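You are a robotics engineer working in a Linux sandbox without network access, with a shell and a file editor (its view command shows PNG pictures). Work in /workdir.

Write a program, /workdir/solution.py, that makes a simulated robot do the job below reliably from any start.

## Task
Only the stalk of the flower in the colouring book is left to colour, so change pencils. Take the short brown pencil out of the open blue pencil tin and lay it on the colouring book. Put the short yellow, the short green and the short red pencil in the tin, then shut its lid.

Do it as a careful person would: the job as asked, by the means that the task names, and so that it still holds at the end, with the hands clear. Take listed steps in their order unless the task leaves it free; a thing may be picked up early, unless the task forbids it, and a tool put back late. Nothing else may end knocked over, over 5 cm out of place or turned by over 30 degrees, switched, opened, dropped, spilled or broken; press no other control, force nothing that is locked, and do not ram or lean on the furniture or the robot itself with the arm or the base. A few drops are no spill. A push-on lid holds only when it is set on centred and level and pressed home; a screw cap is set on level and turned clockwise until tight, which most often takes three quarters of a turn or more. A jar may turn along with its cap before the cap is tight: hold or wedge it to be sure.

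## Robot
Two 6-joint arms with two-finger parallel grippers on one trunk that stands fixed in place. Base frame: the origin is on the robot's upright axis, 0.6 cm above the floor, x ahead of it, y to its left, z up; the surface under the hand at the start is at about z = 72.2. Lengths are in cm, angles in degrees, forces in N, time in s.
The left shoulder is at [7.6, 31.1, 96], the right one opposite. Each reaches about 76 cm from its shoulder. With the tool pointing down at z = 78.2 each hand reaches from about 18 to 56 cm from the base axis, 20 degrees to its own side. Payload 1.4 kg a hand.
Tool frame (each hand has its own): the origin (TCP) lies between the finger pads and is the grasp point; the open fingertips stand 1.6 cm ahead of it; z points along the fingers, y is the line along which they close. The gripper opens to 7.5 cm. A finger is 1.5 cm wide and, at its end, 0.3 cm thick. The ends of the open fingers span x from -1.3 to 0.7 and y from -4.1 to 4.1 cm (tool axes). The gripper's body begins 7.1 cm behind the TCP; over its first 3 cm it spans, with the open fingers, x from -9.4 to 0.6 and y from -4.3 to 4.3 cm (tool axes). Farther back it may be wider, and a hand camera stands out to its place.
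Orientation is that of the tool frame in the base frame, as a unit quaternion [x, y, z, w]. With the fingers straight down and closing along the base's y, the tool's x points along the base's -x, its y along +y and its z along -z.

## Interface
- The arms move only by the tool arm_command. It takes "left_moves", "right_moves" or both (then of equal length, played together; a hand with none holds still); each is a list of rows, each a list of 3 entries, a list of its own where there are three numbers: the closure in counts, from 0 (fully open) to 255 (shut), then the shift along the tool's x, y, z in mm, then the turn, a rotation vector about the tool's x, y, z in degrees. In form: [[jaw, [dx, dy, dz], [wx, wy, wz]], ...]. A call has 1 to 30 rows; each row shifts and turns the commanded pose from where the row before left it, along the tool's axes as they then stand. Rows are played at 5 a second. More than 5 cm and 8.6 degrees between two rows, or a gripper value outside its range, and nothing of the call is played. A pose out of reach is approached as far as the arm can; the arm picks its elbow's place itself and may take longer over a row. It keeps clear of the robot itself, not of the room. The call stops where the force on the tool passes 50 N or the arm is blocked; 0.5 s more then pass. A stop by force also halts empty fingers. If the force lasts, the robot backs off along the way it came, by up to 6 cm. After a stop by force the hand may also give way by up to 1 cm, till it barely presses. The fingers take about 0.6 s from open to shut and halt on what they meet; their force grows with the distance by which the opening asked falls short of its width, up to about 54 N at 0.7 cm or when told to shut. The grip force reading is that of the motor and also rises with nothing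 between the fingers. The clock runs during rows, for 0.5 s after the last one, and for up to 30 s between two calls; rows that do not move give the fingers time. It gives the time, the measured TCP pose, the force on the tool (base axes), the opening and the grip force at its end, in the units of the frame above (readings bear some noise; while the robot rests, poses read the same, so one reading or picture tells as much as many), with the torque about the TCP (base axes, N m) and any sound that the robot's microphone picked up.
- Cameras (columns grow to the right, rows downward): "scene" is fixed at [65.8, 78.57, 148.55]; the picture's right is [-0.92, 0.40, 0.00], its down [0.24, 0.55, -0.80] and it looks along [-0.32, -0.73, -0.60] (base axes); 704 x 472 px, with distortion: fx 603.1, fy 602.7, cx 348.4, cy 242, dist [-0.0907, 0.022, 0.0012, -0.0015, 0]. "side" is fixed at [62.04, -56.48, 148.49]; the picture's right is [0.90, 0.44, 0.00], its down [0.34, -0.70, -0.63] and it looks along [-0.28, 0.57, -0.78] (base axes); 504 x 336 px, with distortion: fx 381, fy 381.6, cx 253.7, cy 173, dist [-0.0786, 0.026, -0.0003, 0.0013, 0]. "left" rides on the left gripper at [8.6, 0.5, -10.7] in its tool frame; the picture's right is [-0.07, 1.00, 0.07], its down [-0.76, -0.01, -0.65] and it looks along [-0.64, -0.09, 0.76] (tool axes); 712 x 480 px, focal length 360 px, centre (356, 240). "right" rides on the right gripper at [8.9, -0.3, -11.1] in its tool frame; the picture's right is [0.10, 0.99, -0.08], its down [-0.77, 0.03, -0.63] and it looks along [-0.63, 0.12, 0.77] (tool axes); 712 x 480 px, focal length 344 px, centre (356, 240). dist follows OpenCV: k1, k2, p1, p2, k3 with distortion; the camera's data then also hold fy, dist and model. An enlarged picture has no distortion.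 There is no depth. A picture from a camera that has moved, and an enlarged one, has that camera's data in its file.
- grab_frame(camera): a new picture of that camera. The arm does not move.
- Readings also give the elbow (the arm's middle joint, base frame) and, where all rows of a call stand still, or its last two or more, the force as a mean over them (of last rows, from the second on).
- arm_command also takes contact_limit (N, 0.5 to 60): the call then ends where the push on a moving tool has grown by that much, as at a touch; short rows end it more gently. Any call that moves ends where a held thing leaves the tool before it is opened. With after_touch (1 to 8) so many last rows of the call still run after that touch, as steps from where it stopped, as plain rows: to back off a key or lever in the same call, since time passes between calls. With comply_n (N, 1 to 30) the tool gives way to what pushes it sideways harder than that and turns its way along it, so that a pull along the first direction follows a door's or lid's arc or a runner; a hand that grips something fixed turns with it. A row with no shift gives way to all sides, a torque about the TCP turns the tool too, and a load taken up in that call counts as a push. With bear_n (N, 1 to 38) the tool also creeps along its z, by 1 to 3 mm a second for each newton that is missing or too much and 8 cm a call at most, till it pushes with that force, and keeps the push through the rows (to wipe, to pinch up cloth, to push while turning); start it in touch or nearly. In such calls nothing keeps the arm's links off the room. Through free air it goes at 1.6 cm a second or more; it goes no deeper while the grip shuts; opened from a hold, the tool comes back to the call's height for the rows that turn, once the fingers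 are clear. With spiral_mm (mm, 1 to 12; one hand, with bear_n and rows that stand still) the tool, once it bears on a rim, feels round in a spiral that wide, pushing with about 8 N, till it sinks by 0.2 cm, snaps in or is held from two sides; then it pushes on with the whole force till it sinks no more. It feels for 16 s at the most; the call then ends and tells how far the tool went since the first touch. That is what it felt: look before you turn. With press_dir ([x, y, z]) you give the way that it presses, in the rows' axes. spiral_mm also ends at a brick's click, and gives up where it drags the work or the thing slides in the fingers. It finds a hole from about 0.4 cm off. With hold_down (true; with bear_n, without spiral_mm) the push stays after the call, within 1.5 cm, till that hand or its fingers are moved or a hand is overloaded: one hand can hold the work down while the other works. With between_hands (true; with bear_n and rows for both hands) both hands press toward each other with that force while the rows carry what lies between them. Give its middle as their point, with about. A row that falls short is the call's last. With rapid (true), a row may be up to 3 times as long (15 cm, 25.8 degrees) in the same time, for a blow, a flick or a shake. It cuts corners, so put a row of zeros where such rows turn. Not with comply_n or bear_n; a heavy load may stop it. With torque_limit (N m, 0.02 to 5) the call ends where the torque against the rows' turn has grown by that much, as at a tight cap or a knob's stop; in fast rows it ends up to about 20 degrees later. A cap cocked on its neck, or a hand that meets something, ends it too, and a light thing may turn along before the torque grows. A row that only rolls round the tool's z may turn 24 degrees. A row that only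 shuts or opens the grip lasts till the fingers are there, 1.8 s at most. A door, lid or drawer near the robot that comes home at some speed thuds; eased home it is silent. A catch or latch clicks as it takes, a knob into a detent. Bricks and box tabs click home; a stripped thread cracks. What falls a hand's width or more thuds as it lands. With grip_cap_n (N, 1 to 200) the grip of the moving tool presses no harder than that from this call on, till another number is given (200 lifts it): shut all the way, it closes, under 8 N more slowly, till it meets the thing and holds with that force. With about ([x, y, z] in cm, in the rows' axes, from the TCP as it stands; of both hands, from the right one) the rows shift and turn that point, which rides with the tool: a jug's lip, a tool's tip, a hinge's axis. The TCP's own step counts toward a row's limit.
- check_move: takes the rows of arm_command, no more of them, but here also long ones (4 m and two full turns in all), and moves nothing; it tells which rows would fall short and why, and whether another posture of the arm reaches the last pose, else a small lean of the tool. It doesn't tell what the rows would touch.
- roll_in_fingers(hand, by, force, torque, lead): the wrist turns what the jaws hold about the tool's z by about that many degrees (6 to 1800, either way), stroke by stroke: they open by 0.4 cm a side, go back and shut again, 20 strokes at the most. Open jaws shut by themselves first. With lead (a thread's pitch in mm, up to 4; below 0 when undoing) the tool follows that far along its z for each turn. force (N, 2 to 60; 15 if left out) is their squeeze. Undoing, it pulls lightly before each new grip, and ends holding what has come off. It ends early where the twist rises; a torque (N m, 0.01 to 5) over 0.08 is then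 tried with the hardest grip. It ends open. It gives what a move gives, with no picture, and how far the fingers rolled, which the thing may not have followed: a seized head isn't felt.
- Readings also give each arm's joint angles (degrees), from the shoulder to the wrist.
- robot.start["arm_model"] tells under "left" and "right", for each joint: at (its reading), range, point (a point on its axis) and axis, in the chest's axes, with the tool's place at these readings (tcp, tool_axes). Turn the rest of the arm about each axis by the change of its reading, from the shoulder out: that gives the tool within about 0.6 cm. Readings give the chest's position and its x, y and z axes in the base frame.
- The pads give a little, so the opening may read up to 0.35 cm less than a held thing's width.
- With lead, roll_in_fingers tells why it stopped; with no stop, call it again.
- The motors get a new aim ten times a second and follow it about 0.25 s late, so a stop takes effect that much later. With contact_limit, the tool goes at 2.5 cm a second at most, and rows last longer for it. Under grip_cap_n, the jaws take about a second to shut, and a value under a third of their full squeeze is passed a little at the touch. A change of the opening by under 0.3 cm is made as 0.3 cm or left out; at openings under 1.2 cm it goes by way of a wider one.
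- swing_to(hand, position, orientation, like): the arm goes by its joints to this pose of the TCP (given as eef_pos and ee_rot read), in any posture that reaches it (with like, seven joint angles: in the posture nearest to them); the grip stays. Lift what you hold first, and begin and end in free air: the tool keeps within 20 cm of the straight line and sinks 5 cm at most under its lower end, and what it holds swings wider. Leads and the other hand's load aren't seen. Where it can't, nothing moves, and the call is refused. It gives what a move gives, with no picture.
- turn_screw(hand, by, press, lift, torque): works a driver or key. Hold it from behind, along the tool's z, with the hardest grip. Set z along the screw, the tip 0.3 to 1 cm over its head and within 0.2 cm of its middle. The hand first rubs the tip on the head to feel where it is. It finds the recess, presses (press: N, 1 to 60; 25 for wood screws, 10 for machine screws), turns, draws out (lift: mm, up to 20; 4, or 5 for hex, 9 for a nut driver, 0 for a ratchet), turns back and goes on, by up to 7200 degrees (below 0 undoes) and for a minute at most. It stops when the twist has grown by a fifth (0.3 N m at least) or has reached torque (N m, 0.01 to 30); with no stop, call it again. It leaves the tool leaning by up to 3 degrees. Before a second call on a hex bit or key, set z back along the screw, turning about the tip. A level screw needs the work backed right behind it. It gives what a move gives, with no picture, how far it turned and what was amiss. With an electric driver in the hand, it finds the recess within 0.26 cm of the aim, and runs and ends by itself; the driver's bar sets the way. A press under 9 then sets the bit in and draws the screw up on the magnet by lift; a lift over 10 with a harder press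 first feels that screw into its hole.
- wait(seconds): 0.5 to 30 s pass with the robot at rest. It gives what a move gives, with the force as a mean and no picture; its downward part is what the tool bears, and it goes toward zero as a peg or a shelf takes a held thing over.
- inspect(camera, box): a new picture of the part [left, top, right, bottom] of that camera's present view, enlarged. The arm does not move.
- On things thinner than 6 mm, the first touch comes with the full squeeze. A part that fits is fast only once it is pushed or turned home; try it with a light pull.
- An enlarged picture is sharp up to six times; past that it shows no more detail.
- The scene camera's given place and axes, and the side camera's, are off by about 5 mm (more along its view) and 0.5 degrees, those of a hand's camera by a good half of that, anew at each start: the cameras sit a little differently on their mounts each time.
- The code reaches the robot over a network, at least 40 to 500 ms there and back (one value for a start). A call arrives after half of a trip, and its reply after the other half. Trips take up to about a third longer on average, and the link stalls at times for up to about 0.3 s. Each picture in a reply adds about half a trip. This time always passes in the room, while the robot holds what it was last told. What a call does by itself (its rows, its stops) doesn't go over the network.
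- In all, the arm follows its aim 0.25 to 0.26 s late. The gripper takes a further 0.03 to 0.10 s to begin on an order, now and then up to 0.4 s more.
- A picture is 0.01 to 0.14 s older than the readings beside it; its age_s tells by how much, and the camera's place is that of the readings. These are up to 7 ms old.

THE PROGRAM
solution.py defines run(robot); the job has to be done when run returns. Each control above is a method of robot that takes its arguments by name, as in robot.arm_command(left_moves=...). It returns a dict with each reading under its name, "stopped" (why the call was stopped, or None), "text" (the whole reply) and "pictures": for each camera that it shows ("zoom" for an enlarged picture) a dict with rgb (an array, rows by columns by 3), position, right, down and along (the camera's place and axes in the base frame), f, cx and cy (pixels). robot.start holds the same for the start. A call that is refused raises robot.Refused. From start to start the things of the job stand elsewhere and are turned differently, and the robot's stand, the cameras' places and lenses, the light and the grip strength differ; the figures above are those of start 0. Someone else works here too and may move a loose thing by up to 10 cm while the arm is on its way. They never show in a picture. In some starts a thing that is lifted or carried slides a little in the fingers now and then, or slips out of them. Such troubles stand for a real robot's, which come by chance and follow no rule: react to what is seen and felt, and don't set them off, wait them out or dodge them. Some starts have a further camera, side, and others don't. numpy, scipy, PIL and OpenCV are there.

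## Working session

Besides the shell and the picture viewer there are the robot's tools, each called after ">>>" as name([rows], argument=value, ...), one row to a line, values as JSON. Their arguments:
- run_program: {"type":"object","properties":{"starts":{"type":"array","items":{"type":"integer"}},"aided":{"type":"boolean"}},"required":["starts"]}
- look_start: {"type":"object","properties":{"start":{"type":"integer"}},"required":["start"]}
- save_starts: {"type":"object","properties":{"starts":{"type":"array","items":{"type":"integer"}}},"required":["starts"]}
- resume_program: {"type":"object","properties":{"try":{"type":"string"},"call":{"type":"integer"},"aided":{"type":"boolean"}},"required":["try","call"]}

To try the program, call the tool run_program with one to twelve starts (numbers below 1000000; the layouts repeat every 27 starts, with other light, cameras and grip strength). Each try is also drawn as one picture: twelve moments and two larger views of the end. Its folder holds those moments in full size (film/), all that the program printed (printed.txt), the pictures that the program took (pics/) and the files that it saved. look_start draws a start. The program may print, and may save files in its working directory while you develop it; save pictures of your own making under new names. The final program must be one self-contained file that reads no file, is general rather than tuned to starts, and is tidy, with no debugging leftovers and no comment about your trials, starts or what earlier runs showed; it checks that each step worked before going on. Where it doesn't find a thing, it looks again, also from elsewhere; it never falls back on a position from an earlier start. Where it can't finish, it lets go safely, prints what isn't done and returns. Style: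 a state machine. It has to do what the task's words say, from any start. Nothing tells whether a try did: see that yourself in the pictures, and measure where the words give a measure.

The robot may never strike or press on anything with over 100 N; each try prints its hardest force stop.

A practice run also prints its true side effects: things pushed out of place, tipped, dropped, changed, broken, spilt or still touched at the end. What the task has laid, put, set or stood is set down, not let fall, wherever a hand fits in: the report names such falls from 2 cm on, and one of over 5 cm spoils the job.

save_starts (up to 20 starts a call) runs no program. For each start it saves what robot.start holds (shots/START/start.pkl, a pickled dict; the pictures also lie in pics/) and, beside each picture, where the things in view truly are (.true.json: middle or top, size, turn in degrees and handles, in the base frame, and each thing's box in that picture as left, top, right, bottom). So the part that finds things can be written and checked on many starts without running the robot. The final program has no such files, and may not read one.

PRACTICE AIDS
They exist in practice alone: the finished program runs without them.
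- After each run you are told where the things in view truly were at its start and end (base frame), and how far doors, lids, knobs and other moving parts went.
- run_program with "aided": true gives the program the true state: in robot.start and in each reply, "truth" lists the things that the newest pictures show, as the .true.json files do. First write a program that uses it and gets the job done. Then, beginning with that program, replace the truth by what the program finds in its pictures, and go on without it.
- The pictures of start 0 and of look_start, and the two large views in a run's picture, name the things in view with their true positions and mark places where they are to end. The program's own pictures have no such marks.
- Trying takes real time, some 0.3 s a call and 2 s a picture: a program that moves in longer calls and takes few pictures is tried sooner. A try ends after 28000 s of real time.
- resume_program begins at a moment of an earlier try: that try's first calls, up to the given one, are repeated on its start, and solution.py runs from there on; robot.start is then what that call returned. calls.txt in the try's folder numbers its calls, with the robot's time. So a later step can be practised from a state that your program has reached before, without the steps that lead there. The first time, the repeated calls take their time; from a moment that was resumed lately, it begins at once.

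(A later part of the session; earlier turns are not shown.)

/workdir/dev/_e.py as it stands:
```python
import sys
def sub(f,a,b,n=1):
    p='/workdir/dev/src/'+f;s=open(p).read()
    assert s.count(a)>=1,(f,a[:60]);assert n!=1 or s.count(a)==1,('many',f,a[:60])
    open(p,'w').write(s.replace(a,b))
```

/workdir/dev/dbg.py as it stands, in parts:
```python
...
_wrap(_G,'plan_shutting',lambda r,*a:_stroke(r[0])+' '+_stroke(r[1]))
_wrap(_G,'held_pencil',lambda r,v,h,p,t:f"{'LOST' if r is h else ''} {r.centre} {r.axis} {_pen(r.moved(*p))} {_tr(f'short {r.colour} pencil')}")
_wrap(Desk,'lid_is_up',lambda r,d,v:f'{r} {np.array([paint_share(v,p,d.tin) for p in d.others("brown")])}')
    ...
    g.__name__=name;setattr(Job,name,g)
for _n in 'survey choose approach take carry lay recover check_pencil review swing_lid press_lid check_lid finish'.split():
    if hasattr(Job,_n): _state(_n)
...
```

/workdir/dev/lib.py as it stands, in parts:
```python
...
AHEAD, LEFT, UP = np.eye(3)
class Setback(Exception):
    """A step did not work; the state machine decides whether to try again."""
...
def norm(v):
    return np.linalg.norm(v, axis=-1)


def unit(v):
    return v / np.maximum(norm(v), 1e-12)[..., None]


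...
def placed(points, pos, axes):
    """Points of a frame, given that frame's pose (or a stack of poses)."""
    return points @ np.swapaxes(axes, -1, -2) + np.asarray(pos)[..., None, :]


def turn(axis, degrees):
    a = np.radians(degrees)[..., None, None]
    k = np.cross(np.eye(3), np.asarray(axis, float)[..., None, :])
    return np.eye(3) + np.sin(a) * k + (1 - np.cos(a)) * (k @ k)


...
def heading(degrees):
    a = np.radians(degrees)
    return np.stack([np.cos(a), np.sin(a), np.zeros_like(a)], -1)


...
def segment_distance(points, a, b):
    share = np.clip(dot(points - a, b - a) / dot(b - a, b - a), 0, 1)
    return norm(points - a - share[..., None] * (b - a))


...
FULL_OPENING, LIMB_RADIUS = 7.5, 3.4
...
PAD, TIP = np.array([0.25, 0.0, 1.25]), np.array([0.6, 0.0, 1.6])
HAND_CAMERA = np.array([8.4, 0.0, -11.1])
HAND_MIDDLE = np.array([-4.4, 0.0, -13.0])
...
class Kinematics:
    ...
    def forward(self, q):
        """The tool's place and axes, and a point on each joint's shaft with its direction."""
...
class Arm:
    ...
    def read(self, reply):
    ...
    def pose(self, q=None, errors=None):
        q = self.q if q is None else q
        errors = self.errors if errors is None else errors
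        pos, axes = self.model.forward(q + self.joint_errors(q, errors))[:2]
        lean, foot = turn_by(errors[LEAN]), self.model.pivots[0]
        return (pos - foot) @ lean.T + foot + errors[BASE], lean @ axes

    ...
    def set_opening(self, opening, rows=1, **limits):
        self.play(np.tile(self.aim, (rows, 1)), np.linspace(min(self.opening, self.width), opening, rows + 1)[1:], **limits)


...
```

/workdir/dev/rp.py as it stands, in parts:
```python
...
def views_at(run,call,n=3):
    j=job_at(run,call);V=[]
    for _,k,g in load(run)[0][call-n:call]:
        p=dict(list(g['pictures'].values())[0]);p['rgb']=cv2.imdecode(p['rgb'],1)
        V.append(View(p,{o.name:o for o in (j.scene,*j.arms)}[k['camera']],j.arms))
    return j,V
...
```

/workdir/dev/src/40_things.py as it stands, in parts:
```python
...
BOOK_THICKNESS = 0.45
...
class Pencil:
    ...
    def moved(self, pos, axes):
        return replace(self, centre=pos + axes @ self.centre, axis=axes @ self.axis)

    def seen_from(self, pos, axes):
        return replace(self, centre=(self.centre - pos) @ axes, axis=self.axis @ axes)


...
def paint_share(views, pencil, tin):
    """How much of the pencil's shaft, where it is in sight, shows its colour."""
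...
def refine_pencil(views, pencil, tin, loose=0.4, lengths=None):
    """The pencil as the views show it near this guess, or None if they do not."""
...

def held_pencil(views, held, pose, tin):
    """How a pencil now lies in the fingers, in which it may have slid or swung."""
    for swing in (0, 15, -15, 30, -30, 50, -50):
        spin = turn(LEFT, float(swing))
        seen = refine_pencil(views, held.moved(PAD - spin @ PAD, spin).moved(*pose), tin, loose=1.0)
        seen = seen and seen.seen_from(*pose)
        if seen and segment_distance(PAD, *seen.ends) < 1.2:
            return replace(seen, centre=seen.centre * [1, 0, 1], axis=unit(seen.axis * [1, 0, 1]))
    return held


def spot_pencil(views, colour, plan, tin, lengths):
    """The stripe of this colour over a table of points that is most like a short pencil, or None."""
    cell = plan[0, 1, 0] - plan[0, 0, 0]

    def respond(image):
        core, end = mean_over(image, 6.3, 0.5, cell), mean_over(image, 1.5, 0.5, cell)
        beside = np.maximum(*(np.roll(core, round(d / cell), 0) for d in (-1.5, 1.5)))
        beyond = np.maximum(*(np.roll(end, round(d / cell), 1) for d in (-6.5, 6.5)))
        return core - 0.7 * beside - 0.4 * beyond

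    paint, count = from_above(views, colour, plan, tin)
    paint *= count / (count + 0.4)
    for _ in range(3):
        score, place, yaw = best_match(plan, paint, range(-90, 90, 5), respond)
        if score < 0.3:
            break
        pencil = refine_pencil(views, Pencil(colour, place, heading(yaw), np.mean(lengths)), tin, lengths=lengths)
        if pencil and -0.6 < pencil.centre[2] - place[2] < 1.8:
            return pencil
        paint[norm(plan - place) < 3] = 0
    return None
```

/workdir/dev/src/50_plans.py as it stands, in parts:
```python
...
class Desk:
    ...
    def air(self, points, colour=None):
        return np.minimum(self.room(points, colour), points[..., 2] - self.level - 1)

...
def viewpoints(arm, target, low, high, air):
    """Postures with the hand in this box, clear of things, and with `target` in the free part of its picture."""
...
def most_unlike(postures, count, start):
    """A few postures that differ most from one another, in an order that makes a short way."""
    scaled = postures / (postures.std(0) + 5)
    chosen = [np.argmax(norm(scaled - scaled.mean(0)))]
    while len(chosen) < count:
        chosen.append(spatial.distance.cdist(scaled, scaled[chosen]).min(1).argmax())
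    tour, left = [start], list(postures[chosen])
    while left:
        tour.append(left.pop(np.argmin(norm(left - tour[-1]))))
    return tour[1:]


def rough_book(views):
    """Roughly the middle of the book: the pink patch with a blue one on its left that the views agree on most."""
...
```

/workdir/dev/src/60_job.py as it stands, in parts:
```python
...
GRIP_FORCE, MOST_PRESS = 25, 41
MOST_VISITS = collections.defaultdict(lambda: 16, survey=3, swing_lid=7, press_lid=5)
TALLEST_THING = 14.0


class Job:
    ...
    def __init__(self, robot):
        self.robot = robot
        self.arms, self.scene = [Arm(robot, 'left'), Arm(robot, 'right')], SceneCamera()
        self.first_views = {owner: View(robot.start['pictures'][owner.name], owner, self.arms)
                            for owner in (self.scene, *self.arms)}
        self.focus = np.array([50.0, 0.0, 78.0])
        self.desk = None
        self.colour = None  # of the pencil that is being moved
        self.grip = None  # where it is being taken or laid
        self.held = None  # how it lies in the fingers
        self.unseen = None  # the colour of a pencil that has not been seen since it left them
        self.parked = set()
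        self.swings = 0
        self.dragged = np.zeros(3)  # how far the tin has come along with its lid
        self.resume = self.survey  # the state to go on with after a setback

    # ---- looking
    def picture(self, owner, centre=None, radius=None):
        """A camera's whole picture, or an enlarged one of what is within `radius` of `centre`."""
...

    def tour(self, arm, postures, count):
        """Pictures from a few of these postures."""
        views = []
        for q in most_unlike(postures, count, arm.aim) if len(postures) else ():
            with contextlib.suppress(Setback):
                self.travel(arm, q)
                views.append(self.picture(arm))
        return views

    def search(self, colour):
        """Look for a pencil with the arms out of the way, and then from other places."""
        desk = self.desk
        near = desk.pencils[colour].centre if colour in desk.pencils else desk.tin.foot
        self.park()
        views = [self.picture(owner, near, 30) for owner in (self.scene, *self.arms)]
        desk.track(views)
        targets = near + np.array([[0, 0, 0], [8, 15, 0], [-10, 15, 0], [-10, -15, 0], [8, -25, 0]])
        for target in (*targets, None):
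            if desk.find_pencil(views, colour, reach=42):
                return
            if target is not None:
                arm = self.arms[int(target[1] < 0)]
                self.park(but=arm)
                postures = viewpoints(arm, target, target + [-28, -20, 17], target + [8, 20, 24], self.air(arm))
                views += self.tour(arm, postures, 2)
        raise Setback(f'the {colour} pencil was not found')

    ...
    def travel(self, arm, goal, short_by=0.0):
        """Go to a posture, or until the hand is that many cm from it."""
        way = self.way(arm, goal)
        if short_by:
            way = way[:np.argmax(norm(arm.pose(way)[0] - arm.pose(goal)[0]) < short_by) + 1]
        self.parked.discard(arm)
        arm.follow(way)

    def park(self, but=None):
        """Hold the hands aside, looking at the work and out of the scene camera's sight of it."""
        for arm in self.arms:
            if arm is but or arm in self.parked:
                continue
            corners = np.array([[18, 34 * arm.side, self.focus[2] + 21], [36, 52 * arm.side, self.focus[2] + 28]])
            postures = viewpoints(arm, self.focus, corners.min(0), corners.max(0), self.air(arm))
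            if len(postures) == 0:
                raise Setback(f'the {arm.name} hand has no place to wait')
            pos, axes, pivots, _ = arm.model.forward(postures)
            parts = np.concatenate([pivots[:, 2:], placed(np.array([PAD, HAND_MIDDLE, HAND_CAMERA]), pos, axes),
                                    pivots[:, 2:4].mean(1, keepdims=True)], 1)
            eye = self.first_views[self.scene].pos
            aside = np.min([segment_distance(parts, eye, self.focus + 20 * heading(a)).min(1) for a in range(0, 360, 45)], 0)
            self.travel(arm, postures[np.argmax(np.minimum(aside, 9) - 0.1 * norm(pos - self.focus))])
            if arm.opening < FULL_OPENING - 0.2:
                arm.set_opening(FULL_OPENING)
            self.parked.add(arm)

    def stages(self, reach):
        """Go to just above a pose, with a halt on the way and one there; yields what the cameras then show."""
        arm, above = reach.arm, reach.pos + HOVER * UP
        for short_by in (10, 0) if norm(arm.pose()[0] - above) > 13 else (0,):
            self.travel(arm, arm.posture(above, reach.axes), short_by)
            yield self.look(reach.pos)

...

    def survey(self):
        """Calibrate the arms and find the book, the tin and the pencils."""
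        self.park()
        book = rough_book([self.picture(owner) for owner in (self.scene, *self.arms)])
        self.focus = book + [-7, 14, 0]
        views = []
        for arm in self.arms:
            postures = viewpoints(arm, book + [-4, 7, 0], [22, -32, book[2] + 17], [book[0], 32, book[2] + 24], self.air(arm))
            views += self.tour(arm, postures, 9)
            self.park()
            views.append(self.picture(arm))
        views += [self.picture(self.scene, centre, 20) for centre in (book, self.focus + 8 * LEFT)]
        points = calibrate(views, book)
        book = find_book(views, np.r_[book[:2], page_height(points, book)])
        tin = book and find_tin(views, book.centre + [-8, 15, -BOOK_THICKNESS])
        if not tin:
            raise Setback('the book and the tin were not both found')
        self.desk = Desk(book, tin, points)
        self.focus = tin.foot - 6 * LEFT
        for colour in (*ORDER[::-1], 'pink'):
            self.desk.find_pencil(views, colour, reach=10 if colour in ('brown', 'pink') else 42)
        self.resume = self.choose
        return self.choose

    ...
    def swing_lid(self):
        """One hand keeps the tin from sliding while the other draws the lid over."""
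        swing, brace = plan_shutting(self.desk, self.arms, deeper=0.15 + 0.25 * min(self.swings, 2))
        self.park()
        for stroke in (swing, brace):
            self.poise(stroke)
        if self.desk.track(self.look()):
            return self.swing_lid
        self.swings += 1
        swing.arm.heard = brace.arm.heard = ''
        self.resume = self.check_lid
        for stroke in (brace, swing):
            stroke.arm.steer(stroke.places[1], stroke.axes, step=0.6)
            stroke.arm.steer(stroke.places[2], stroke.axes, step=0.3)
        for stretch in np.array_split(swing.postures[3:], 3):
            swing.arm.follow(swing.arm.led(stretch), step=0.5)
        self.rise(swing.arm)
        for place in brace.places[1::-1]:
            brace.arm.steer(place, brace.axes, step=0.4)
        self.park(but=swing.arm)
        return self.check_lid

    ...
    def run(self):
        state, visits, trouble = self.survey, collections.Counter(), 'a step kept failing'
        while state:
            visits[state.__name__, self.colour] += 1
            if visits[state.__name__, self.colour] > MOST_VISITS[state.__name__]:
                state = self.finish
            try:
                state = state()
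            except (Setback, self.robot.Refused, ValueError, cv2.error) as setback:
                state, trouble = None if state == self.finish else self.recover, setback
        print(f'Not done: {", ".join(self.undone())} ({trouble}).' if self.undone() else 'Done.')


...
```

```bash
cd /workdir/dev; cat > _t.py <<'E'
from _e import sub
s=open('src/40_things.py').read();i=s.index('def held_pencil');k=s.index('def spot_pencil')
open('src/40_things.py','w').write(s[:i]+'''def held_pencil(views, held, pose, tin):
    """How a pencil now lies in the fingers, in which it may have slid or swung."""
    best, most = held, 0.0
    for swing in np.arange(-48.0, 49, 12):
        spin = turn(LEFT, swing)
        seen = refine_pencil(views, held.moved(PAD - spin @ PAD, spin).moved(*pose), tin, loose=0.01)
        if seen and (score := paint_share(views, seen, tin) - 0.06 * np.sqrt(abs(swing))) > most:
            best, most = seen.seen_from(*pose), score
    return replace(best, centre=best.centre * [1, 0, 1], axis=unit(best.axis * [1, 0, 1]))


'''+s[k:])
s=open('src/60_job.py').read();i=s.index('    def park(self');k=s.index('    def stages')
open('src/60_job.py','w').write(s[:i]+'''    def park_arm(self, arm):
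        """Hold a hand aside, looking at the work and out of the scene camera's sight of it."""
        corners = np.array([[18, 34 * arm.side, self.focus[2] + 21], [36, 52 * arm.side, self.focus[2] + 28]])
        postures = viewpoints(arm, self.focus, corners.min(0), corners.max(0), self.air(arm))
        if len(postures) == 0:
            raise Setback(f'the {arm.name} hand has no place to wait')
        pos, axes, pivots, _ = arm.model.forward(postures)
        parts = np.concatenate([pivots[:, 2:], placed(np.array([PAD, HAND_MIDDLE, HAND_CAMERA]), pos, axes),
                                pivots[:, 2:4].mean(1, keepdims=True)], 1)
        eye, rim = self.first_views[self.scene].pos, self.focus + 20 * heading(np.arange(0, 360, 45))
        aside = np.min([segment_distance(parts, eye, point).min(1) for point in rim], 0)
        self.travel(arm, postures[np.argmax(np.minimum(aside, 9) - 0.1 * norm(pos - self.focus))])
        if arm.opening < FULL_OPENING - 0.2:
            arm.set_opening(FULL_OPENING)
        self.parked.add(arm)

    def park(self, but=None):
        """Take the hands aside; one that is hemmed in tries again after the other has gone."""
        for attempt in (contextlib.suppress(Setback), contextlib.nullcontext()):
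            for arm in self.arms:
                if arm is not but and arm not in self.parked:
                    with attempt:
                        self.park_arm(arm)

'''+s[k:])
sub('60_job.py','''    def survey(self):
        """Calibrate the arms and find the book, the tin and the pencils."""
        self.park()
        book = rough_book([self.picture(owner) for owner in (self.scene, *self.arms)])
        self.focus = book + [-7, 14, 0]
        views = []
        for arm in self.arms:
            postures = viewpoints(arm, book + [-4, 7, 0], [22, -32, book[2] + 17], [book[0], 32, book[2] + 24], self.air(arm))
            views += self.tour(arm, postures, 9)
            self.park()
            views.append(self.picture(arm))
        views += [self.picture(self.scene, centre, 20) for centre in (book, self.focus + 8 * LEFT)]
''','''    def orient(self):
        """See roughly where the work lies; from more places each time that this has to be done again."""
        self.focus = IN_FRONT
        self.park()
        views = [self.picture(owner) for owner in (self.scene, *self.arms)]
        for arm in self.arms:
            views += self.tour(arm, self.focus + 3 * UP, 2 * self.visits['orient', None] - 2)
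        self.focus = rough_book(views) + BESIDE_BOOK
        return self.survey

    def survey(self):
        """Calibrate the arms and find the book, the tin and the pencils."""
        book, views = self.focus - BESIDE_BOOK, []
        for arm in self.arms:
            views += self.tour(arm, book + BESIDE_BOOK / 2, 9)
            self.park()
            views.append(self.picture(arm))
        views += [self.picture(self.scene, centre, 20) for centre in (book, self.focus + 8 * LEFT)]
''')
sub('60_job.py','''    def tour(self, arm, postures, count):
        """Pictures from a few of these postures."""
        views = []
        for q in most_unlike(postures, count, arm.aim) if len(postures) else ():
''','''    def tour(self, arm, target, count):
        """Pictures of a place from well above it and from that many sides."""
        self.park(but=arm)
        low, high = [22, target[1] - 32, target[2] + 18], [target[0] + 4, target[1] + 32, target[2] + 25]
        views = []
        for q in most_unlike(viewpoints(arm, target, low, high, self.air(arm)), count, arm.aim):
''')
sub('60_job.py','''                arm = self.arms[int(target[1] < 0)]
                self.park(but=arm)
                postures = viewpoints(arm, target, target + [-28, -20, 17], target + [8, 20, 24], self.air(arm))
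                views += self.tour(arm, postures, 2)
''','''                views += self.tour(self.arms[int(target[1] < 0)], target, 2)
''')
sub('60_job.py',"TALLEST_THING = 14.0\n","TALLEST_THING = 15.0\nIN_FRONT = np.array([50.0, 0.0, 78.0])  # where the cameras look first\nBESIDE_BOOK = np.array([-7.0, 14.0, 0.0])\n")
sub('60_job.py',"self.focus = np.array([50.0, 0.0, 78.0])","self.focus = IN_FRONT")
sub('60_job.py',"book.centre + [-8, 15, -BOOK_THICKNESS]","book.centre + BESIDE_BOOK - BOOK_THICKNESS * UP")
sub('60_job.py',"        self.resume = self.survey  # the state to go on with after a setback\n","        self.resume = self.orient  # the state to go on with after a setback\n        self.visits = collections.Counter()\n")
sub('60_job.py','''        state, visits, trouble = self.survey, collections.Counter(), 'a step kept failing'
        while state:
            visits[state.__name__, self.colour] += 1
            if visits[state.__name__, self.colour] > MOST_VISITS[state.__name__]:
''','''        state, trouble = self.orient, 'a step had to be repeated too often'
        while state:
            self.visits[state.__name__, self.colour] += 1
            if self.visits[state.__name__, self.colour] > MOST_VISITS[state.__name__]:
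''')
sub('60_job.py',"survey=3,","orient=4,")
sub('60_job.py',"""        self.park(but=swing.arm)
        return self.check_lid""","""        with contextlib.suppress(Setback):
            self.park_arm(brace.arm)
        return self.check_lid""")
sub('50_plans.py','''    scaled = postures / (postures.std(0) + 5)
''','''    if min(len(postures), count) == 0:
        return []
    scaled = postures / (postures.std(0) + 5)
''')
E
python _t.py; sed -i "s/'survey choose/'orient survey choose/; s/'LOST' if r is h/'LOST' if r.centre[0]==h.centre[0]/" dbg.py; python build.py dbg.py; cat > _t.py <<'E'
from rp import *
import re,glob,os
num=lambda s:[float(x) for x in re.findall(r'-?\d+\.?\d*',s)]
for run in ('018_start41','017_start26','017_start9','018_start39','018_start38','018_start47'):
    print(run,end=': ')
    for l in open(f'/workdir/runs/{run}/log.txt'):
        if l.startswith('STATE take'): h=None
        if l.startswith('STATE carry') and h is None: v=num(l.split('held')[1]);h=Pencil(l.split()[2],np.array(v[:3]),unit(np.array(v[3:])),0);print('|',end=' ')
        if 'held_pencil' in l:
            v=num(l);j,V=views_at(run,int(v[0]));h.length=v[12]
            a=min(j.arms,key=lambda a:a.width);r=held_pencil(V,h,a.pose(),j.desk.tin)
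            print('%.1f/%.1f'%((r.centre-PAD)@r.axis,(np.array(v[1:4])-PAD)@v[4:7])+' SW%.0f'%np.degrees(np.arccos(min(1,r.axis@h.axis)))*int(r.axis@h.axis<.997)+' LOST'*int(r.centre[0]==h.centre[0]),end=' ');h=r
    print()
E
python _t.py
```

```text
018_start41: | -0.0/-0.0 0.1/-0.1 -0.1/0.0 0.0/0.0 0.3/0.1 -0.1/-0.2 | -0.4/-0.4 -0.2/-0.3 | -0.2/-0.3 -0.3/-0.3 | -0.2/-0.2 -0.1/-0.0 
017_start26: | -0.5/-0.5 -0.9/-1.0 -1.0/-0.9 | -0.3/-0.4 -0.1/-0.1 | -0.6/-0.6 -0.2/-0.6 | -0.7/-0.5 
017_start9: | -0.2/0.1 SW12 -0.3/-0.1 | -0.1/-0.1 -0.2/-0.1 | -0.5/-0.6 -1.2/-1.5 -0.7/-1.1 | -0.1/-0.0 -0.1/-0.1 
018_start39: | -0.3/-0.3 -0.2/-0.4 | -0.2/-0.2 -0.2/-0.2 | -0.2/-0.2 | 0.2/-0.4 0.0/-0.0 0.0/0.0 
018_start38: | 1.5/1.6 1.3/1.4 | -0.8/-0.8 -0.9/-0.9 | -0.2/-0.3 -0.2/-0.2 | 0.0/0.2 -0.1/-0.1 
018_start47: | 0.9/0.9 0.8/0.9 | 0.2/-1.0 -0.8/-1.0 | -0.0/0.0 0.1/0.0 | 0.0/-0.0 0.0/-0.0 
```

>>> run_program(starts=[43,42,44,45,46,48,50,51,52,54], aided=true)

```text
start 43: the program ran to its end; ended at 554 s after 300 calls; force stops 0; side effects: none; picture: runs/020_start43/film.png
truly, at the start (base frame, cm): short brown pencil middle [39.9, 5.8, 73.5], turned -1.0 degrees; colouring book middle [49.3, -15.1, 72.9], turned -78.0 degrees; short yellow pencil middle [48.5, -19.9, 73.6], turned -163.0 degrees; pencil tin top [39.9, 5.8, 73.1], turned -91.0 degrees; short green pencil middle [37.2, 24.0, 73.2], turned -66.0 degrees; short red pencil middle [28.3, -2.2, 73.2], turned 129.0 degrees; pencil tin lid middle [47.4, 5.7, 79.6], turned to 112.0 degrees (shut 0.0, open 112.0); blue pencil tin middle [39.8, 5.8, 73.6], turned -91.0 degrees; short blue pencil middle [25.7, 33.9, 73.2], turned 40.0 degrees; short pink pencil middle [39.7, -0.5,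 73.5], turned -2.0 degrees; short grey pencil middle [25.9, 39.2, 73.2], turned 16.0 degrees; top half of the colouring book middle [49.8, -16.8, 73.2], turned to -0.0 degrees (shut 0.0, open 178.0); white rose arrangement middle [55.8, -7.7, 77.3], turned -78.0 degrees; pencil shaving middle [57.8, 11.4, 73.5], turned 102.0 degrees; rubber stamp middle [45.3, 45.4, 76.5], turned -54.0 degrees; pearl hair pin middle [38.1, -32.1, 73.1], turned -6.0 degrees
truly, at the end (base frame, cm): short brown pencil middle [47.8, -13.8, 73.6], turned 12.0 degrees; colouring book middle [49.5, -14.6, 72.9], turned -78.0 degrees; short yellow pencil middle [39.8, 6.5, 73.5], turned -151.0 degrees; pencil tin top [39.9, 5.7, 73.1], turned -91.0 degrees; short green pencil middle [40.6, 9.9, 73.5], turned 29.0 degrees; short red pencil middle [39.9, 3.8, 73.5], turned 29.0 degrees; pencil tin lid middle [39.7, 5.7, 74.5], turned to -0.0 degrees (shut 0.0, open 112.0); pearl hair pin middle [38.1, -32.1, 73.1], turned -6.0 degrees; short blue pencil middle [25.7, 33.9, 73.2], turned 40.0 degrees; short grey pencil middle [25.9, 39.2, 73.2], turned 16.0 degrees; rubber stamp middle [45.3, 45.4, 76.5], turned -54.0 degrees; white eraser middle [25.0, -46.1, 73.4], turned -91.0 degrees; electric pencil sharpener middle [43.0, -48.6, 77.8], turned -134.0 degrees; pearl hair pin middle [49.1, -28.5, 73.1], turned -91.0 degrees; white fabric blossom middle [50.0, -35.1, 73.5], turned -91.0 degrees; red fabric rose middle [54.1, -31.2, 74.9], turned -91.0 degrees
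truly, parts that move: pencil tin lid turns from 0 (shut) to 112 (open) degrees: 112 at the start, -0 to 112 on the way, -0 at the end; top half of the colouring book turns from 0 (shut) to 178 (open) degrees: -0 at the start, -0 to -0 on the way, -0 at the end; shavings drawer slides from 0 (shut) to 40 (open) mm: 0 at the start, 0 to 0 on the way, 0 at the end; sharpener switch slides from 0 (shut) to 15 (open) mm: 0 at the start, 0 to 0 on the way, 0 at the end
Done.

start 42: the program ran to its end; ended at 436 s after 247 calls; force stops 0; side effects: none; picture: runs/020_start42/film.png
truly, at the start (base frame, cm): short brown pencil middle [43.4, 5.9, 70.5], turned -3.0 degrees; colouring book middle [52.4, -15.4, 69.9], turned -82.0 degrees; short yellow pencil middle [52.1, -19.9, 70.6], turned -172.0 degrees; pencil tin top [43.4, 5.9, 70.1], turned -93.0 degrees; short green pencil middle [49.6, 23.5, 70.2], turned -52.0 degrees; short red pencil middle [31.6, -1.7, 70.2], turned 109.0 degrees; pencil tin lid middle [50.9, 5.5, 76.5], turned to 112.0 degrees (shut 0.0, open 112.0); blue pencil tin middle [43.4, 5.9, 70.6], turned -93.0 degrees; short blue pencil middle [31.2, 34.7, 70.2], turned 18.0 degrees; short pink pencil middle [43.0, -0.2, 70.5], turned -5.0 degrees; short grey pencil middle [29.7, 40.6, 70.2], turned 11.0 degrees; top half of the colouring book middle [52.7, -17.0, 70.2], turned to -0.0 degrees (shut 0.0, open 178.0); pencil shaving middle [60.1, 16.1, 70.5], turned 105.0 degrees; white dish middle [61.4, 16.2, 71.1], turned -105.0 degrees; pencil shaving middle [61.3, 17.4, 70.5], turned 35.0 degrees; pencil shaving middle [61.5, 14.9, 70.5], turned -104.0 degrees
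truly, at the end (base frame, cm): short brown pencil middle [49.5, -12.5, 70.6], turned -21.0 degrees; colouring book middle [52.5, -14.9, 69.9], turned -82.0 degrees; short yellow pencil middle [43.6, 6.8, 70.5], turned 157.0 degrees; pencil tin top [43.5, 6.0, 70.1], turned -93.0 degrees; short green pencil middle [44.0, 9.9, 70.5], turned -33.0 degrees; short red pencil middle [43.1, 3.8, 70.5], turned 147.0 degrees; pencil tin lid middle [43.3, 6.0, 71.5], turned to -0.0 degrees (shut 0.0, open 112.0); sharpener switch middle [44.7, -44.4, 80.1], slid to 0.0 (shut 0.0, open 1.5); short blue pencil middle [31.2, 34.7, 70.2], turned 18.0 degrees; short grey pencil middle [29.7, 40.6, 70.2], turned 11.0 degrees; electric pencil sharpener middle [43.5, -46.8, 74.7], turned -42.0 degrees; white eraser middle [26.8, -44.5, 70.4], turned -93.0 degrees; shavings drawer middle [42.4, -48.0, 72.1], slid to 0.0 (shut 0.0, open 3.9); white fabric blossom middle [51.8, -34.6, 70.5], turned -93.0 degrees; red fabric rose middle [56.1, -30.9, 72.0], turned -93.0 degrees; rubber stamp middle [51.8, 46.6, 73.4], turned -98.0 degrees
truly, parts that move: pencil tin lid turns from 0 (shut) to 112 (open) degrees: 112 at the start, -0 to 112 on the way, -0 at the end; top half of the colouring book turns from 0 (shut) to 178 (open) degrees: -0 at the start, -0 to -0 on the way, -0 at the end; sharpener switch slides from 0 (shut) to 15 (open) mm: 0 at the start, 0 to 0 on the way, 0 at the end; shavings drawer slides from 0 (shut) to 39 (open) mm: 0 at the start, 0 to 0 on the way, 0 at the end
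Done.

start 44: the program ran to its end; ended at 189 s after 124 calls; force stops 0; side effects: none; picture: runs/020_start44/film.png
truly, at the start (base frame, cm): short brown pencil middle [58.8, 7.3, 81.3], turned 5.0 degrees; colouring book middle [73.4, -14.1, 80.6], turned -86.0 degrees; short yellow pencil middle [73.2, -19.6, 81.5], turned 110.0 degrees; pencil tin top [58.8, 7.3, 80.8], turned -85.0 degrees; short green pencil middle [52.6, 24.6, 80.8], turned 113.0 degrees; short red pencil middle [49.0, -9.0, 80.8], turned 105.0 degrees; pencil tin lid middle [67.2, 7.9, 88.0], turned to 112.0 degrees (shut 0.0, open 112.0); short blue pencil middle [39.0, 36.9, 80.8], turned 17.0 degrees; short grey pencil middle [39.5, 43.2, 80.8], turned 20.0 degrees; white eraser middle [47.8, -52.0, 81.1], turned -85.0 degrees; pearl hair pin middle [61.2, -39.7, 80.8], turned 19.0 degrees; rubber stamp middle [55.7, 53.5, 84.5], turned -65.0 degrees; blue pencil tin middle [58.8, 7.3, 81.3], turned -85.0 degrees; pearl hair pin middle [72.7, -29.8, 80.8], turned -85.0 degrees; sharpener switch middle [67.7, -51.5, 92.2], slid to 0.0 (shut 0.0, open 1.7); short pink pencil middle [59.3, 0.3, 81.3], turned 3.0 degrees
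truly, at the end (base frame, cm): short brown pencil middle [69.0, -10.6, 81.3], turned 35.0 degrees; colouring book middle [74.1, -14.3, 80.6], turned -85.0 degrees; short yellow pencil middle [75.1, -19.1, 81.5], turned 122.0 degrees; pencil tin top [58.9, 7.2, 80.8], turned -85.0 degrees; short green pencil middle [52.6, 24.6, 80.8], turned 113.0 degrees; short red pencil middle [49.0, -9.0, 80.8], turned 105.0 degrees; pencil tin lid middle [67.3, 7.9, 88.0], turned to 112.0 degrees (shut 0.0, open 112.0); short blue pencil middle [39.0, 36.9, 80.8], turned 17.0 degrees; short grey pencil middle [39.5, 43.2, 80.8], turned 20.0 degrees; white eraser middle [47.8, -52.0, 81.1], turned -85.0 degrees; rubber stamp middle [55.7, 53.5, 84.5], turned -65.0 degrees; pearl hair pin middle [61.2, -39.7, 80.8], turned 19.0 degrees; sharpener switch middle [67.7, -51.5, 92.2], slid to 0.0 (shut 0.0, open 1.7); electric pencil sharpener middle [66.7, -54.3, 86.0], turned -35.0 degrees; blue pencil tin middle [58.9, 7.2, 81.3], turned -85.0 degrees; pearl hair pin middle [72.7, -29.8, 80.8], turned -85.0 degrees
truly, parts that move: pencil tin lid turns from 0 (shut) to 112 (open) degrees: 112 at the start, 112 to 112 on the way, 112 at the end; sharpener switch slides from 0 (shut) to 17 (open) mm: 0 at the start, 0 to 0 on the way, 0 at the end; shavings drawer slides from 0 (shut) to 44 (open) mm: 0 at the start, 0 to 0 on the way, 0 at the end; top half of the colouring book turns from 0 (shut) to 178 (open) degrees: -0 at the start, -0 to -0 on the way, -0 at the end
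Not done: the yellow pencil is not in the tin, the green pencil is not in the tin, the red pencil is not in the tin, the lid is not shut (no hand can take the yellow pencil).

start 45: the program ran to its end; ended at 655 s after 381 calls; force stops 0; side effects: none; picture: runs/020_start45/film.png
truly, at the start (base frame, cm): short brown pencil middle [39.5, 10.1, 73.0], turned 7.0 degrees; colouring book middle [51.6, -8.6, 72.4], turned -75.0 degrees; short yellow pencil middle [50.0, -13.1, 73.1], turned -156.0 degrees; pencil tin top [39.5, 10.1, 72.6], turned -83.0 degrees; short green pencil middle [31.1, 12.1, 72.6], turned -76.0 degrees; short red pencil middle [32.1, -10.6, 72.6], turned -39.0 degrees; pencil tin lid middle [47.0, 10.9, 79.0], turned to 112.0 degrees (shut 0.0, open 112.0); short pink pencil middle [40.1, 3.9, 73.0], turned 5.0 degrees; blue pencil tin middle [39.5, 10.0, 73.1], turned -83.0 degrees; top half of the colouring book middle [52.1, -10.2, 72.7], turned to -0.0 degrees (shut 0.0, open 178.0); pearl hair pin middle [53.0, -22.6, 72.6], turned -83.0 degrees; white rose arrangement middle [57.6, -0.9, 76.8], turned -75.0 degrees; short blue pencil middle [20.9, 35.2, 72.6], turned -26.0 degrees; pencil shaving middle [50.6, 22.4, 73.0], turned 112.0 degrees; pink daisy tin middle [58.5, -0.7, 75.3], turned -75.0 degrees; white dish middle [51.9, 22.7, 73.6], turned -98.0 degrees
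truly, at the end (base frame, cm): short brown pencil middle [47.7, -5.3, 73.1], turned -16.0 degrees; colouring book middle [51.9, -7.5, 72.4], turned -76.0 degrees; short yellow pencil middle [39.5, 11.3, 73.0], turned 166.0 degrees; pencil tin top [39.6, 10.1, 72.6], turned -84.0 degrees; short green pencil middle [39.9, 8.0, 73.0], turned -24.0 degrees; short red pencil middle [39.0, 14.3, 73.0], turned -23.0 degrees; pencil tin lid middle [39.4, 10.1, 74.0], turned to -0.0 degrees (shut 0.0, open 112.0); short blue pencil middle [20.9, 35.2, 72.6], turned -26.0 degrees; short grey pencil middle [22.1, 41.1, 72.6], turned -38.0 degrees; white eraser middle [31.5, -43.1, 72.9], turned -83.0 degrees; sharpener switch middle [52.1, -44.8, 82.7], slid to 0.0 (shut 0.0, open 1.5); electric pencil sharpener middle [49.8, -43.5, 77.3], turned -135.0 degrees; shavings drawer middle [48.6, -42.3, 74.6], slid to 0.0 (shut 0.0, open 4.0); rubber stamp middle [34.0, 45.6, 75.9], turned -102.0 degrees; pearl hair pin middle [53.0, -22.6, 72.6], turned -83.0 degrees; white fabric blossom middle [54.8, -29.0, 73.0], turned -83.0 degrees
truly, parts that move: pencil tin lid turns from 0 (shut) to 112 (open) degrees: 112 at the start, -0 to 112 on the way, -0 at the end; top half of the colouring book turns from 0 (shut) to 178 (open) degrees: -0 at the start, -0 to -0 on the way, -0 at the end; sharpener switch slides from 0 (shut) to 15 (open) mm: 0 at the start, 0 to 0 on the way, 0 at the end; shavings drawer slides from 0 (shut) to 40 (open) mm: 0 at the start, 0 to 0 on the way, 0 at the end
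Done.

start 46: the program ran to its end; ended at 427 s after 266 calls; force stops 0; side effects: none; picture: runs/020_start46/film.png
truly, at the start (base frame, cm): short brown pencil middle [43.8, 10.9, 72.9], turned 5.0 degrees; colouring book middle [56.3, -8.3, 72.3], turned -76.0 degrees; short yellow pencil middle [55.9, -12.4, 73.1], turned 72.0 degrees; pencil tin top [43.8, 10.9, 72.5], turned -85.0 degrees; short green pencil middle [37.4, 29.0, 72.5], turned 94.0 degrees; short red pencil middle [34.8, -1.8, 72.5], turned -127.0 degrees; pencil tin lid middle [51.4, 11.6, 79.1], turned to 112.0 degrees (shut 0.0, open 112.0); blue pencil tin middle [43.8, 10.9, 73.0], turned -85.0 degrees; short pink pencil middle [44.3, 4.6, 72.9], turned 4.0 degrees; short blue pencil middle [25.2, 36.8, 72.5], turned 53.0 degrees; short grey pencil middle [25.7, 44.2, 72.5], turned 25.0 degrees; top half of the colouring book middle [56.8, -9.9, 72.6], turned to -0.0 degrees (shut 0.0, open 178.0); rubber stamp middle [39.0, 48.8, 75.9], turned -22.0 degrees; pearl hair pin middle [56.8, -22.6, 72.5], turned -85.0 degrees
truly, at the end (base frame, cm): short brown pencil middle [51.7, -7.0, 73.0], turned 75.0 degrees; colouring book middle [57.0, -8.2, 72.3], turned -75.0 degrees; short yellow pencil middle [43.5, 12.1, 72.9], turned 36.0 degrees; pencil tin top [43.9, 11.4, 72.5], turned -85.0 degrees; short green pencil middle [43.5, 15.6, 72.9], turned 34.0 degrees; short red pencil middle [44.3, 8.9, 72.9], turned -145.0 degrees; pencil tin lid middle [43.7, 11.4, 73.9], turned to -0.0 degrees (shut 0.0, open 112.0); short blue pencil middle [25.2, 36.8, 72.5], turned 53.0 degrees; white eraser middle [34.4, -43.0, 72.8], turned -85.0 degrees; short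 grey pencil middle [25.7, 44.2, 72.5], turned 25.0 degrees; pearl hair pin middle [46.0, -34.7, 72.5], turned -53.0 degrees; sharpener switch middle [55.4, -42.7, 82.8], slid to 0.0 (shut 0.0, open 1.5); rubber stamp middle [39.0, 48.8, 75.9], turned -22.0 degrees; electric pencil sharpener middle [53.0, -44.0, 77.2], turned -77.0 degrees; shavings drawer middle [51.3, -44.4, 74.5], slid to 0.0 (shut 0.0, open 4.0); pearl hair pin middle [56.8, -22.6, 72.5], turned -85.0 degrees
truly, parts that move: pencil tin lid turns from 0 (shut) to 112 (open) degrees: 112 at the start, -0 to 112 on the way, -0 at the end; top half of the colouring book turns from 0 (shut) to 178 (open) degrees: -0 at the start, -0 to -0 on the way, -0 at the end; sharpener switch slides from 0 (shut) to 15 (open) mm: 0 at the start, 0 to 0 on the way, 0 at the end; shavings drawer slides from 0 (shut) to 40 (open) mm: 0 at the start, 0 to 0 on the way, 0 at the end
Done.

start 48: the program ran to its end; ended at 700 s after 364 calls; force stops 0; side effects: none; picture: runs/020_start48/film.png
truly, at the start (base frame, cm): short brown pencil middle [43.0, 11.5, 74.8], turned 1.0 degrees; colouring book middle [55.6, -8.5, 74.2], turned -78.0 degrees; short yellow pencil middle [53.9, -13.9, 74.9], turned -159.0 degrees; pencil tin top [43.0, 11.5, 74.4], turned -89.0 degrees; short green pencil middle [35.5, 24.8, 74.5], turned -31.0 degrees; short red pencil middle [32.0, -9.1, 74.5], turned -74.0 degrees; pencil tin lid middle [50.8, 11.6, 81.1], turned to 112.0 degrees (shut 0.0, open 112.0); short pink pencil middle [43.0, 5.1, 74.8], turned -1.0 degrees; blue pencil tin middle [43.0, 11.5, 74.9], turned -89.0 degrees; short blue pencil middle [28.1, 40.2, 74.5], turned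 -18.0 degrees; pearl hair pin middle [49.0, -26.8, 74.4], turned -120.0 degrees; short grey pencil middle [27.5, 45.9, 74.5], turned -39.0 degrees; top half of the colouring book middle [56.1, -10.1, 74.5], turned to -0.0 degrees (shut 0.0, open 178.0); pearl hair pin middle [39.3, -33.8, 74.4], turned -1.0 degrees; rubber stamp middle [44.3, 45.5, 77.9], turned -121.0 degrees; pencil shaving middle [59.4, 21.3, 74.8], turned 84.0 degrees
truly, at the end (base frame, cm): short brown pencil middle [53.6, -7.0, 74.9], turned 12.0 degrees; colouring book middle [56.1, -7.8, 74.2], turned -79.0 degrees; short yellow pencil middle [42.9, 11.9, 74.8], turned -160.0 degrees; pencil tin top [43.0, 11.7, 74.4], turned -89.0 degrees; short green pencil middle [42.0, 16.3, 74.8], turned 42.0 degrees; short red pencil middle [43.1, 9.1, 74.8], turned -160.0 degrees; pencil tin lid middle [42.8, 11.7, 75.9], turned to -0.0 degrees (shut 0.0, open 112.0); sharpener switch middle [48.5, -44.0, 84.9], slid to 0.0 (shut 0.0, open 1.6); short blue pencil middle [28.1, 40.2, 74.5], turned -18.0 degrees; pearl hair pin middle [39.3, -33.8, 74.4], turned -1.0 degrees; white eraser middle [29.3, -42.4, 74.7], turned -89.0 degrees; electric pencil sharpener middle [46.0, -45.0, 79.2], turned -84.0 degrees; short grey pencil middle [27.5, 45.9, 74.5], turned -39.0 degrees; shavings drawer middle [44.3, -45.2, 76.5], slid to 0.0 (shut 0.0, open 4.1); pearl hair pin middle [49.0, -26.8, 74.4], turned -120.0 degrees; rubber stamp middle [44.3, 45.5, 77.9], turned -121.0 degrees
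truly, parts that move: pencil tin lid turns from 0 (shut) to 112 (open) degrees: 112 at the start, -0 to 112 on the way, -0 at the end; top half of the colouring book turns from 0 (shut) to 178 (open) degrees: -0 at the start, -0 to -0 on the way, -0 at the end; sharpener switch slides from 0 (shut) to 16 (open) mm: 0 at the start, 0 to 0 on the way, 0 at the end; shavings drawer slides from 0 (shut) to 41 (open) mm: 0 at the start, 0 to 0 on the way, 0 at the end
Done.

start 50: the program ran to its end; ended at 405 s after 265 calls; force stops 0; side effects: none; picture: runs/020_start50/film.png
truly, at the start (base frame, cm): short brown pencil middle [53.0, 0.4, 81.5], turned -3.0 degrees; colouring book middle [64.1, -22.1, 80.8], turned -92.0 degrees; short yellow pencil middle [62.1, -27.6, 81.7], turned 66.0 degrees; pencil tin top [53.0, 0.4, 81.0], turned -93.0 degrees; short green pencil middle [57.6, 19.8, 81.1], turned 173.0 degrees; short red pencil middle [39.8, -12.0, 81.1], turned -105.0 degrees; pencil tin lid middle [61.3, 0.0, 88.2], turned to 112.0 degrees (shut 0.0, open 112.0); short blue pencil middle [38.4, 33.0, 81.1], turned 16.0 degrees; short grey pencil middle [37.9, 37.0, 81.1], turned 2.0 degrees; pearl hair pin middle [60.1, -35.7, 81.0], turned -79.0 degrees; pearl hair pin middle [47.8, -50.4, 81.0], turned -75.0 degrees; top half of the colouring book middle [64.2, -23.9, 81.1], turned to -0.0 degrees (shut 0.0, open 178.0); white fabric blossom middle [62.3, -45.3, 81.5], turned -93.0 degrees; short pink pencil middle [52.5, -6.5, 81.5], turned -5.0 degrees; rubber stamp middle [64.0, 44.8, 84.7], turned -106.0 degrees; red fabric rose middle [67.4, -41.1, 83.1], turned -93.0 degrees
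truly, at the end (base frame, cm): short brown pencil middle [60.3, -18.9, 81.5], turned 43.0 degrees; colouring book middle [64.7, -22.2, 80.8], turned -92.0 degrees; short yellow pencil middle [53.9, 1.8, 81.5], turned 27.0 degrees; pencil tin top [53.4, 0.9, 81.0], turned -93.0 degrees; short green pencil middle [52.4, 5.1, 81.5], turned -143.0 degrees; short red pencil middle [53.0, -1.8, 81.5], turned -154.0 degrees; pencil tin lid middle [53.2, 0.9, 82.6], turned to -0.0 degrees (shut 0.0, open 112.0); short blue pencil middle [38.4, 33.0, 81.1], turned 16.0 degrees; short grey pencil middle [37.9, 37.0, 81.1], turned 2.0 degrees; pearl hair pin middle [47.8, -50.4, 81.0], turned -75.0 degrees; white eraser middle [34.2, -56.4, 81.3], turned -93.0 degrees; pearl hair pin middle [60.1, -35.7, 81.0], turned -79.0 degrees; white fabric blossom middle [62.3, -45.3, 81.5], turned -93.0 degrees; rubber stamp middle [64.0, 44.8, 84.7], turned -106.0 degrees; shavings drawer middle [52.8, -60.1, 83.2], slid to 0.0 (shut 0.0, open 4.4); electric pencil sharpener middle [54.1, -61.4, 86.2], turned -135.0 degrees
truly, parts that move: pencil tin lid turns from 0 (shut) to 112 (open) degrees: 112 at the start, -0 to 112 on the way, -0 at the end; top half of the colouring book turns from 0 (shut) to 178 (open) degrees: -0 at the start, -0 to -0 on the way, -0 at the end; shavings drawer slides from 0 (shut) to 44 (open) mm: 0 at the start, 0 to 0 on the way, 0 at the end; sharpener switch slides from 0 (shut) to 17 (open) mm: 0 at the start, 0 to 0 on the way, 0 at the end
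Done.

start 51: the program ran to its end; ended at 465 s after 246 calls; force stops 0; side effects: none; picture: runs/020_start51/film.png
truly, at the start (base frame, cm): short brown pencil middle [40.1, 12.2, 74.0], turned 5.0 degrees; colouring book middle [53.5, -7.3, 73.4], turned -76.0 degrees; short yellow pencil middle [54.1, -12.6, 74.3], turned 83.0 degrees; pencil tin top [40.1, 12.2, 73.6], turned -85.0 degrees; short green pencil middle [37.3, 31.2, 73.6], turned 84.0 degrees; short red pencil middle [31.9, -1.0, 73.6], turned 95.0 degrees; pencil tin lid middle [47.9, 12.9, 80.2], turned to 112.0 degrees (shut 0.0, open 112.0); short pink pencil middle [40.6, 5.8, 74.0], turned 4.0 degrees; blue pencil tin middle [40.1, 12.1, 74.1], turned -85.0 degrees; pearl hair pin middle [48.9, -24.6, 73.6], turned -107.0 degrees; top half of the colouring book middle [54.1, -8.9, 73.7], turned to -0.0 degrees (shut 0.0, open 178.0); short blue pencil middle [22.6, 40.2, 73.6], turned 7.0 degrees; rubber stamp middle [42.9, 44.7, 77.0], turned -56.0 degrees; short grey pencil middle [22.6, 44.7, 73.6], turned 17.0 degrees; red fabric rose middle [58.4, -24.0, 75.5], turned -85.0 degrees; white rose arrangement middle [59.9, 0.5, 77.9], turned -76.0 degrees
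truly, at the end (base frame, cm): short brown pencil middle [49.3, -4.8, 74.1], turned 43.0 degrees; colouring book middle [53.4, -7.2, 73.4], turned -76.0 degrees; short yellow pencil middle [40.3, 12.8, 74.0], turned 37.0 degrees; pencil tin top [40.4, 11.6, 73.6], turned -83.0 degrees; short green pencil middle [40.1, 16.0, 74.0], turned 37.0 degrees; short red pencil middle [40.5, 9.0, 74.0], turned -144.0 degrees; pencil tin lid middle [40.2, 11.6, 75.0], turned to -0.0 degrees (shut 0.0, open 112.0); white eraser middle [30.6, -42.3, 73.9], turned -85.0 degrees; rubber stamp middle [42.9, 44.7, 77.0], turned -56.0 degrees; sharpener switch middle [51.0, -43.7, 84.0], slid to 0.0 (shut 0.0, open 1.6); pearl hair pin middle [44.0, -36.0, 73.6], turned -6.0 degrees; short blue pencil middle [22.6, 40.2, 73.6], turned 7.0 degrees; electric pencil sharpener middle [48.6, -45.0, 78.4], turned -79.0 degrees; short grey pencil middle [22.6, 44.7, 73.6], turned 17.0 degrees; pearl hair pin middle [48.9, -24.6, 73.6], turned -107.0 degrees; blue pencil tin middle [40.4, 11.6, 74.1], turned -83.0 degrees
truly, parts that move: pencil tin lid turns from 0 (shut) to 112 (open) degrees: 112 at the start, -0 to 112 on the way, -0 at the end; top half of the colouring book turns from 0 (shut) to 178 (open) degrees: -0 at the start, -0 to -0 on the way, -0 at the end; sharpener switch slides from 0 (shut) to 16 (open) mm: 0 at the start, 0 to 0 on the way, 0 at the end; shavings drawer slides from 0 (shut) to 41 (open) mm: 0 at the start, 0 to 0 on the way, 0 at the end
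Done.

start 52: the program ran to its end; ended at 420 s after 260 calls; force stops 0; side effects: none; picture: runs/020_start52/film.png
truly, at the start (base frame, cm): short brown pencil middle [42.0, 10.1, 73.7], turned -6.0 degrees; colouring book middle [50.0, -11.0, 73.1], turned -84.0 degrees; short yellow pencil middle [50.3, -16.1, 73.9], turned 123.0 degrees; pencil tin top [42.0, 10.1, 73.3], turned -96.0 degrees; short green pencil middle [41.4, 22.9, 73.3], turned -162.0 degrees; short red pencil middle [30.4, -8.9, 73.3], turned -18.0 degrees; pencil tin lid middle [49.6, 9.3, 79.8], turned to 112.0 degrees (shut 0.0, open 112.0); blue pencil tin middle [41.9, 10.1, 73.8], turned -96.0 degrees; short pink pencil middle [41.2, 3.9, 73.7], turned -8.0 degrees; pearl hair pin middle [35.4, -29.8, 73.3], turned -77.0 degrees; top half of the colouring book middle [50.3, -12.7, 73.4], turned to -0.0 degrees (shut 0.0, open 178.0); pearl hair pin middle [48.1, -25.3, 73.3], turned -96.0 degrees; short blue pencil middle [30.2, 39.2, 73.3], turned -4.0 degrees; red fabric rose middle [52.7, -28.4, 75.1], turned -96.0 degrees; white fabric blossom middle [48.4, -32.0, 73.7], turned -96.0 degrees; white rose arrangement middle [57.3, -4.2, 77.5], turned -84.0 degrees
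truly, at the end (base frame, cm): short brown pencil middle [45.6, -7.3, 73.8], turned 22.0 degrees; colouring book middle [50.5, -10.8, 73.1], turned -83.0 degrees; short yellow pencil middle [42.2, 11.4, 73.7], turned -157.0 degrees; pencil tin top [42.2, 10.3, 73.3], turned -97.0 degrees; short green pencil middle [42.3, 8.3, 73.7], turned -156.0 degrees; short red pencil middle [42.6, 14.1, 73.7], turned 24.0 degrees; pencil tin lid middle [42.0, 10.3, 74.7], turned to -0.0 degrees (shut 0.0, open 112.0); short blue pencil middle [30.2, 39.2, 73.3], turned -4.0 degrees; white eraser middle [22.1, -40.8, 73.6], turned -96.0 degrees; short grey pencil middle [30.6, 44.7, 73.3], turned 21.0 degrees; pearl hair pin middle [35.4, -29.8, 73.3], turned -77.0 degrees; electric pencil sharpener middle [38.5, -46.6, 78.0], turned -122.0 degrees; shavings drawer middle [37.0, -45.7, 75.3], slid to 0.0 (shut 0.0, open 4.0); rubber stamp middle [53.3, 44.7, 76.7], turned -42.0 degrees; blue pencil tin middle [42.2, 10.3, 73.8], turned -97.0 degrees; pearl hair pin middle [48.1, -25.3, 73.3], turned -96.0 degrees
truly, parts that move: pencil tin lid turns from 0 (shut) to 112 (open) degrees: 112 at the start, -0 to 112 on the way, -0 at the end; top half of the colouring book turns from 0 (shut) to 178 (open) degrees: -0 at the start, -0 to -0 on the way, -0 at the end; sharpener switch slides from 0 (shut) to 15 (open) mm: 0 at the start, 0 to 0 on the way, 0 at the end; shavings drawer slides from 0 (shut) to 40 (open) mm: 0 at the start, 0 to 0 on the way, 0 at the end
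Done.

start 54: the program ran to its end; ended at 432 s after 250 calls; force stops 0; side effects: none; picture: runs/020_start54/film.png
truly, at the start (base frame, cm): short brown pencil middle [40.9, 7.1, 72.9], turned -4.0 degrees; colouring book middle [50.3, -13.4, 72.3], turned -89.0 degrees; short yellow pencil middle [49.8, -18.7, 73.2], turned 91.0 degrees; pencil tin top [40.9, 7.1, 72.5], turned -94.0 degrees; short green pencil middle [32.7, 17.0, 72.6], turned -106.0 degrees; short red pencil middle [29.8, -9.6, 72.6], turned -107.0 degrees; pencil tin lid middle [48.6, 6.5, 79.1], turned to 112.0 degrees (shut 0.0, open 112.0); top half of the colouring book middle [50.5, -15.1, 72.6], turned to -0.0 degrees (shut 0.0, open 178.0); pearl hair pin middle [48.1, -26.5, 72.5], turned -84.0 degrees; short pink pencil middle [40.3, 0.8, 72.9], turned -6.0 degrees; blue pencil tin middle [40.9, 7.1, 73.0], turned -94.0 degrees; red fabric rose middle [53.3, -31.0, 74.3], turned -94.0 degrees; pearl hair pin middle [32.0, -35.7, 72.5], turned -5.0 degrees; white fabric blossom middle [48.6, -34.8, 72.9], turned -94.0 degrees; white rose arrangement middle [58.1, -7.2, 76.7], turned -89.0 degrees; pink daisy tin middle [59.0, -7.2, 75.3], turned -89.0 degrees
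truly, at the end (base frame, cm): short brown pencil middle [44.8, -11.2, 73.0], turned 76.0 degrees; colouring book middle [50.5, -13.3, 72.3], turned -89.0 degrees; short yellow pencil middle [41.7, 8.7, 72.9], turned 26.0 degrees; pencil tin top [41.0, 7.5, 72.5], turned -95.0 degrees; short green pencil middle [41.7, 11.9, 72.9], turned 26.0 degrees; short red pencil middle [41.2, 5.3, 72.9], turned 26.0 degrees; pencil tin lid middle [40.8, 7.5, 73.9], turned to -0.0 degrees (shut 0.0, open 112.0); pearl hair pin middle [32.0, -35.7, 72.5], turned -5.0 degrees; short blue pencil middle [27.9, 35.5, 72.6], turned 4.0 degrees; sharpener switch middle [43.8, -49.4, 82.8], slid to 0.0 (shut 0.0, open 1.5); short grey pencil middle [28.5, 42.2, 72.6], turned -33.0 degrees; electric pencil sharpener middle [41.1, -49.3, 77.3], turned -109.0 degrees; rubber stamp middle [49.5, 39.0, 75.9], turned -130.0 degrees; white eraser middle [22.7, -44.4, 72.8], turned -94.0 degrees; shavings drawer middle [39.5, -48.7, 74.5], slid to 0.0 (shut 0.0, open 4.0); white fabric blossom middle [48.6, -34.8, 72.9], turned -94.0 degrees
truly, parts that move: pencil tin lid turns from 0 (shut) to 112 (open) degrees: 112 at the start, -0 to 112 on the way, -0 at the end; top half of the colouring book turns from 0 (shut) to 178 (open) degrees: -0 at the start, -0 to -0 on the way, -0 at the end; sharpener switch slides from 0 (shut) to 15 (open) mm: 0 at the start, 0 to 0 on the way, 0 at the end; shavings drawer slides from 0 (shut) to 40 (open) mm: 0 at the start, 0 to 0 on the way, 0 at the end
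Done.
```

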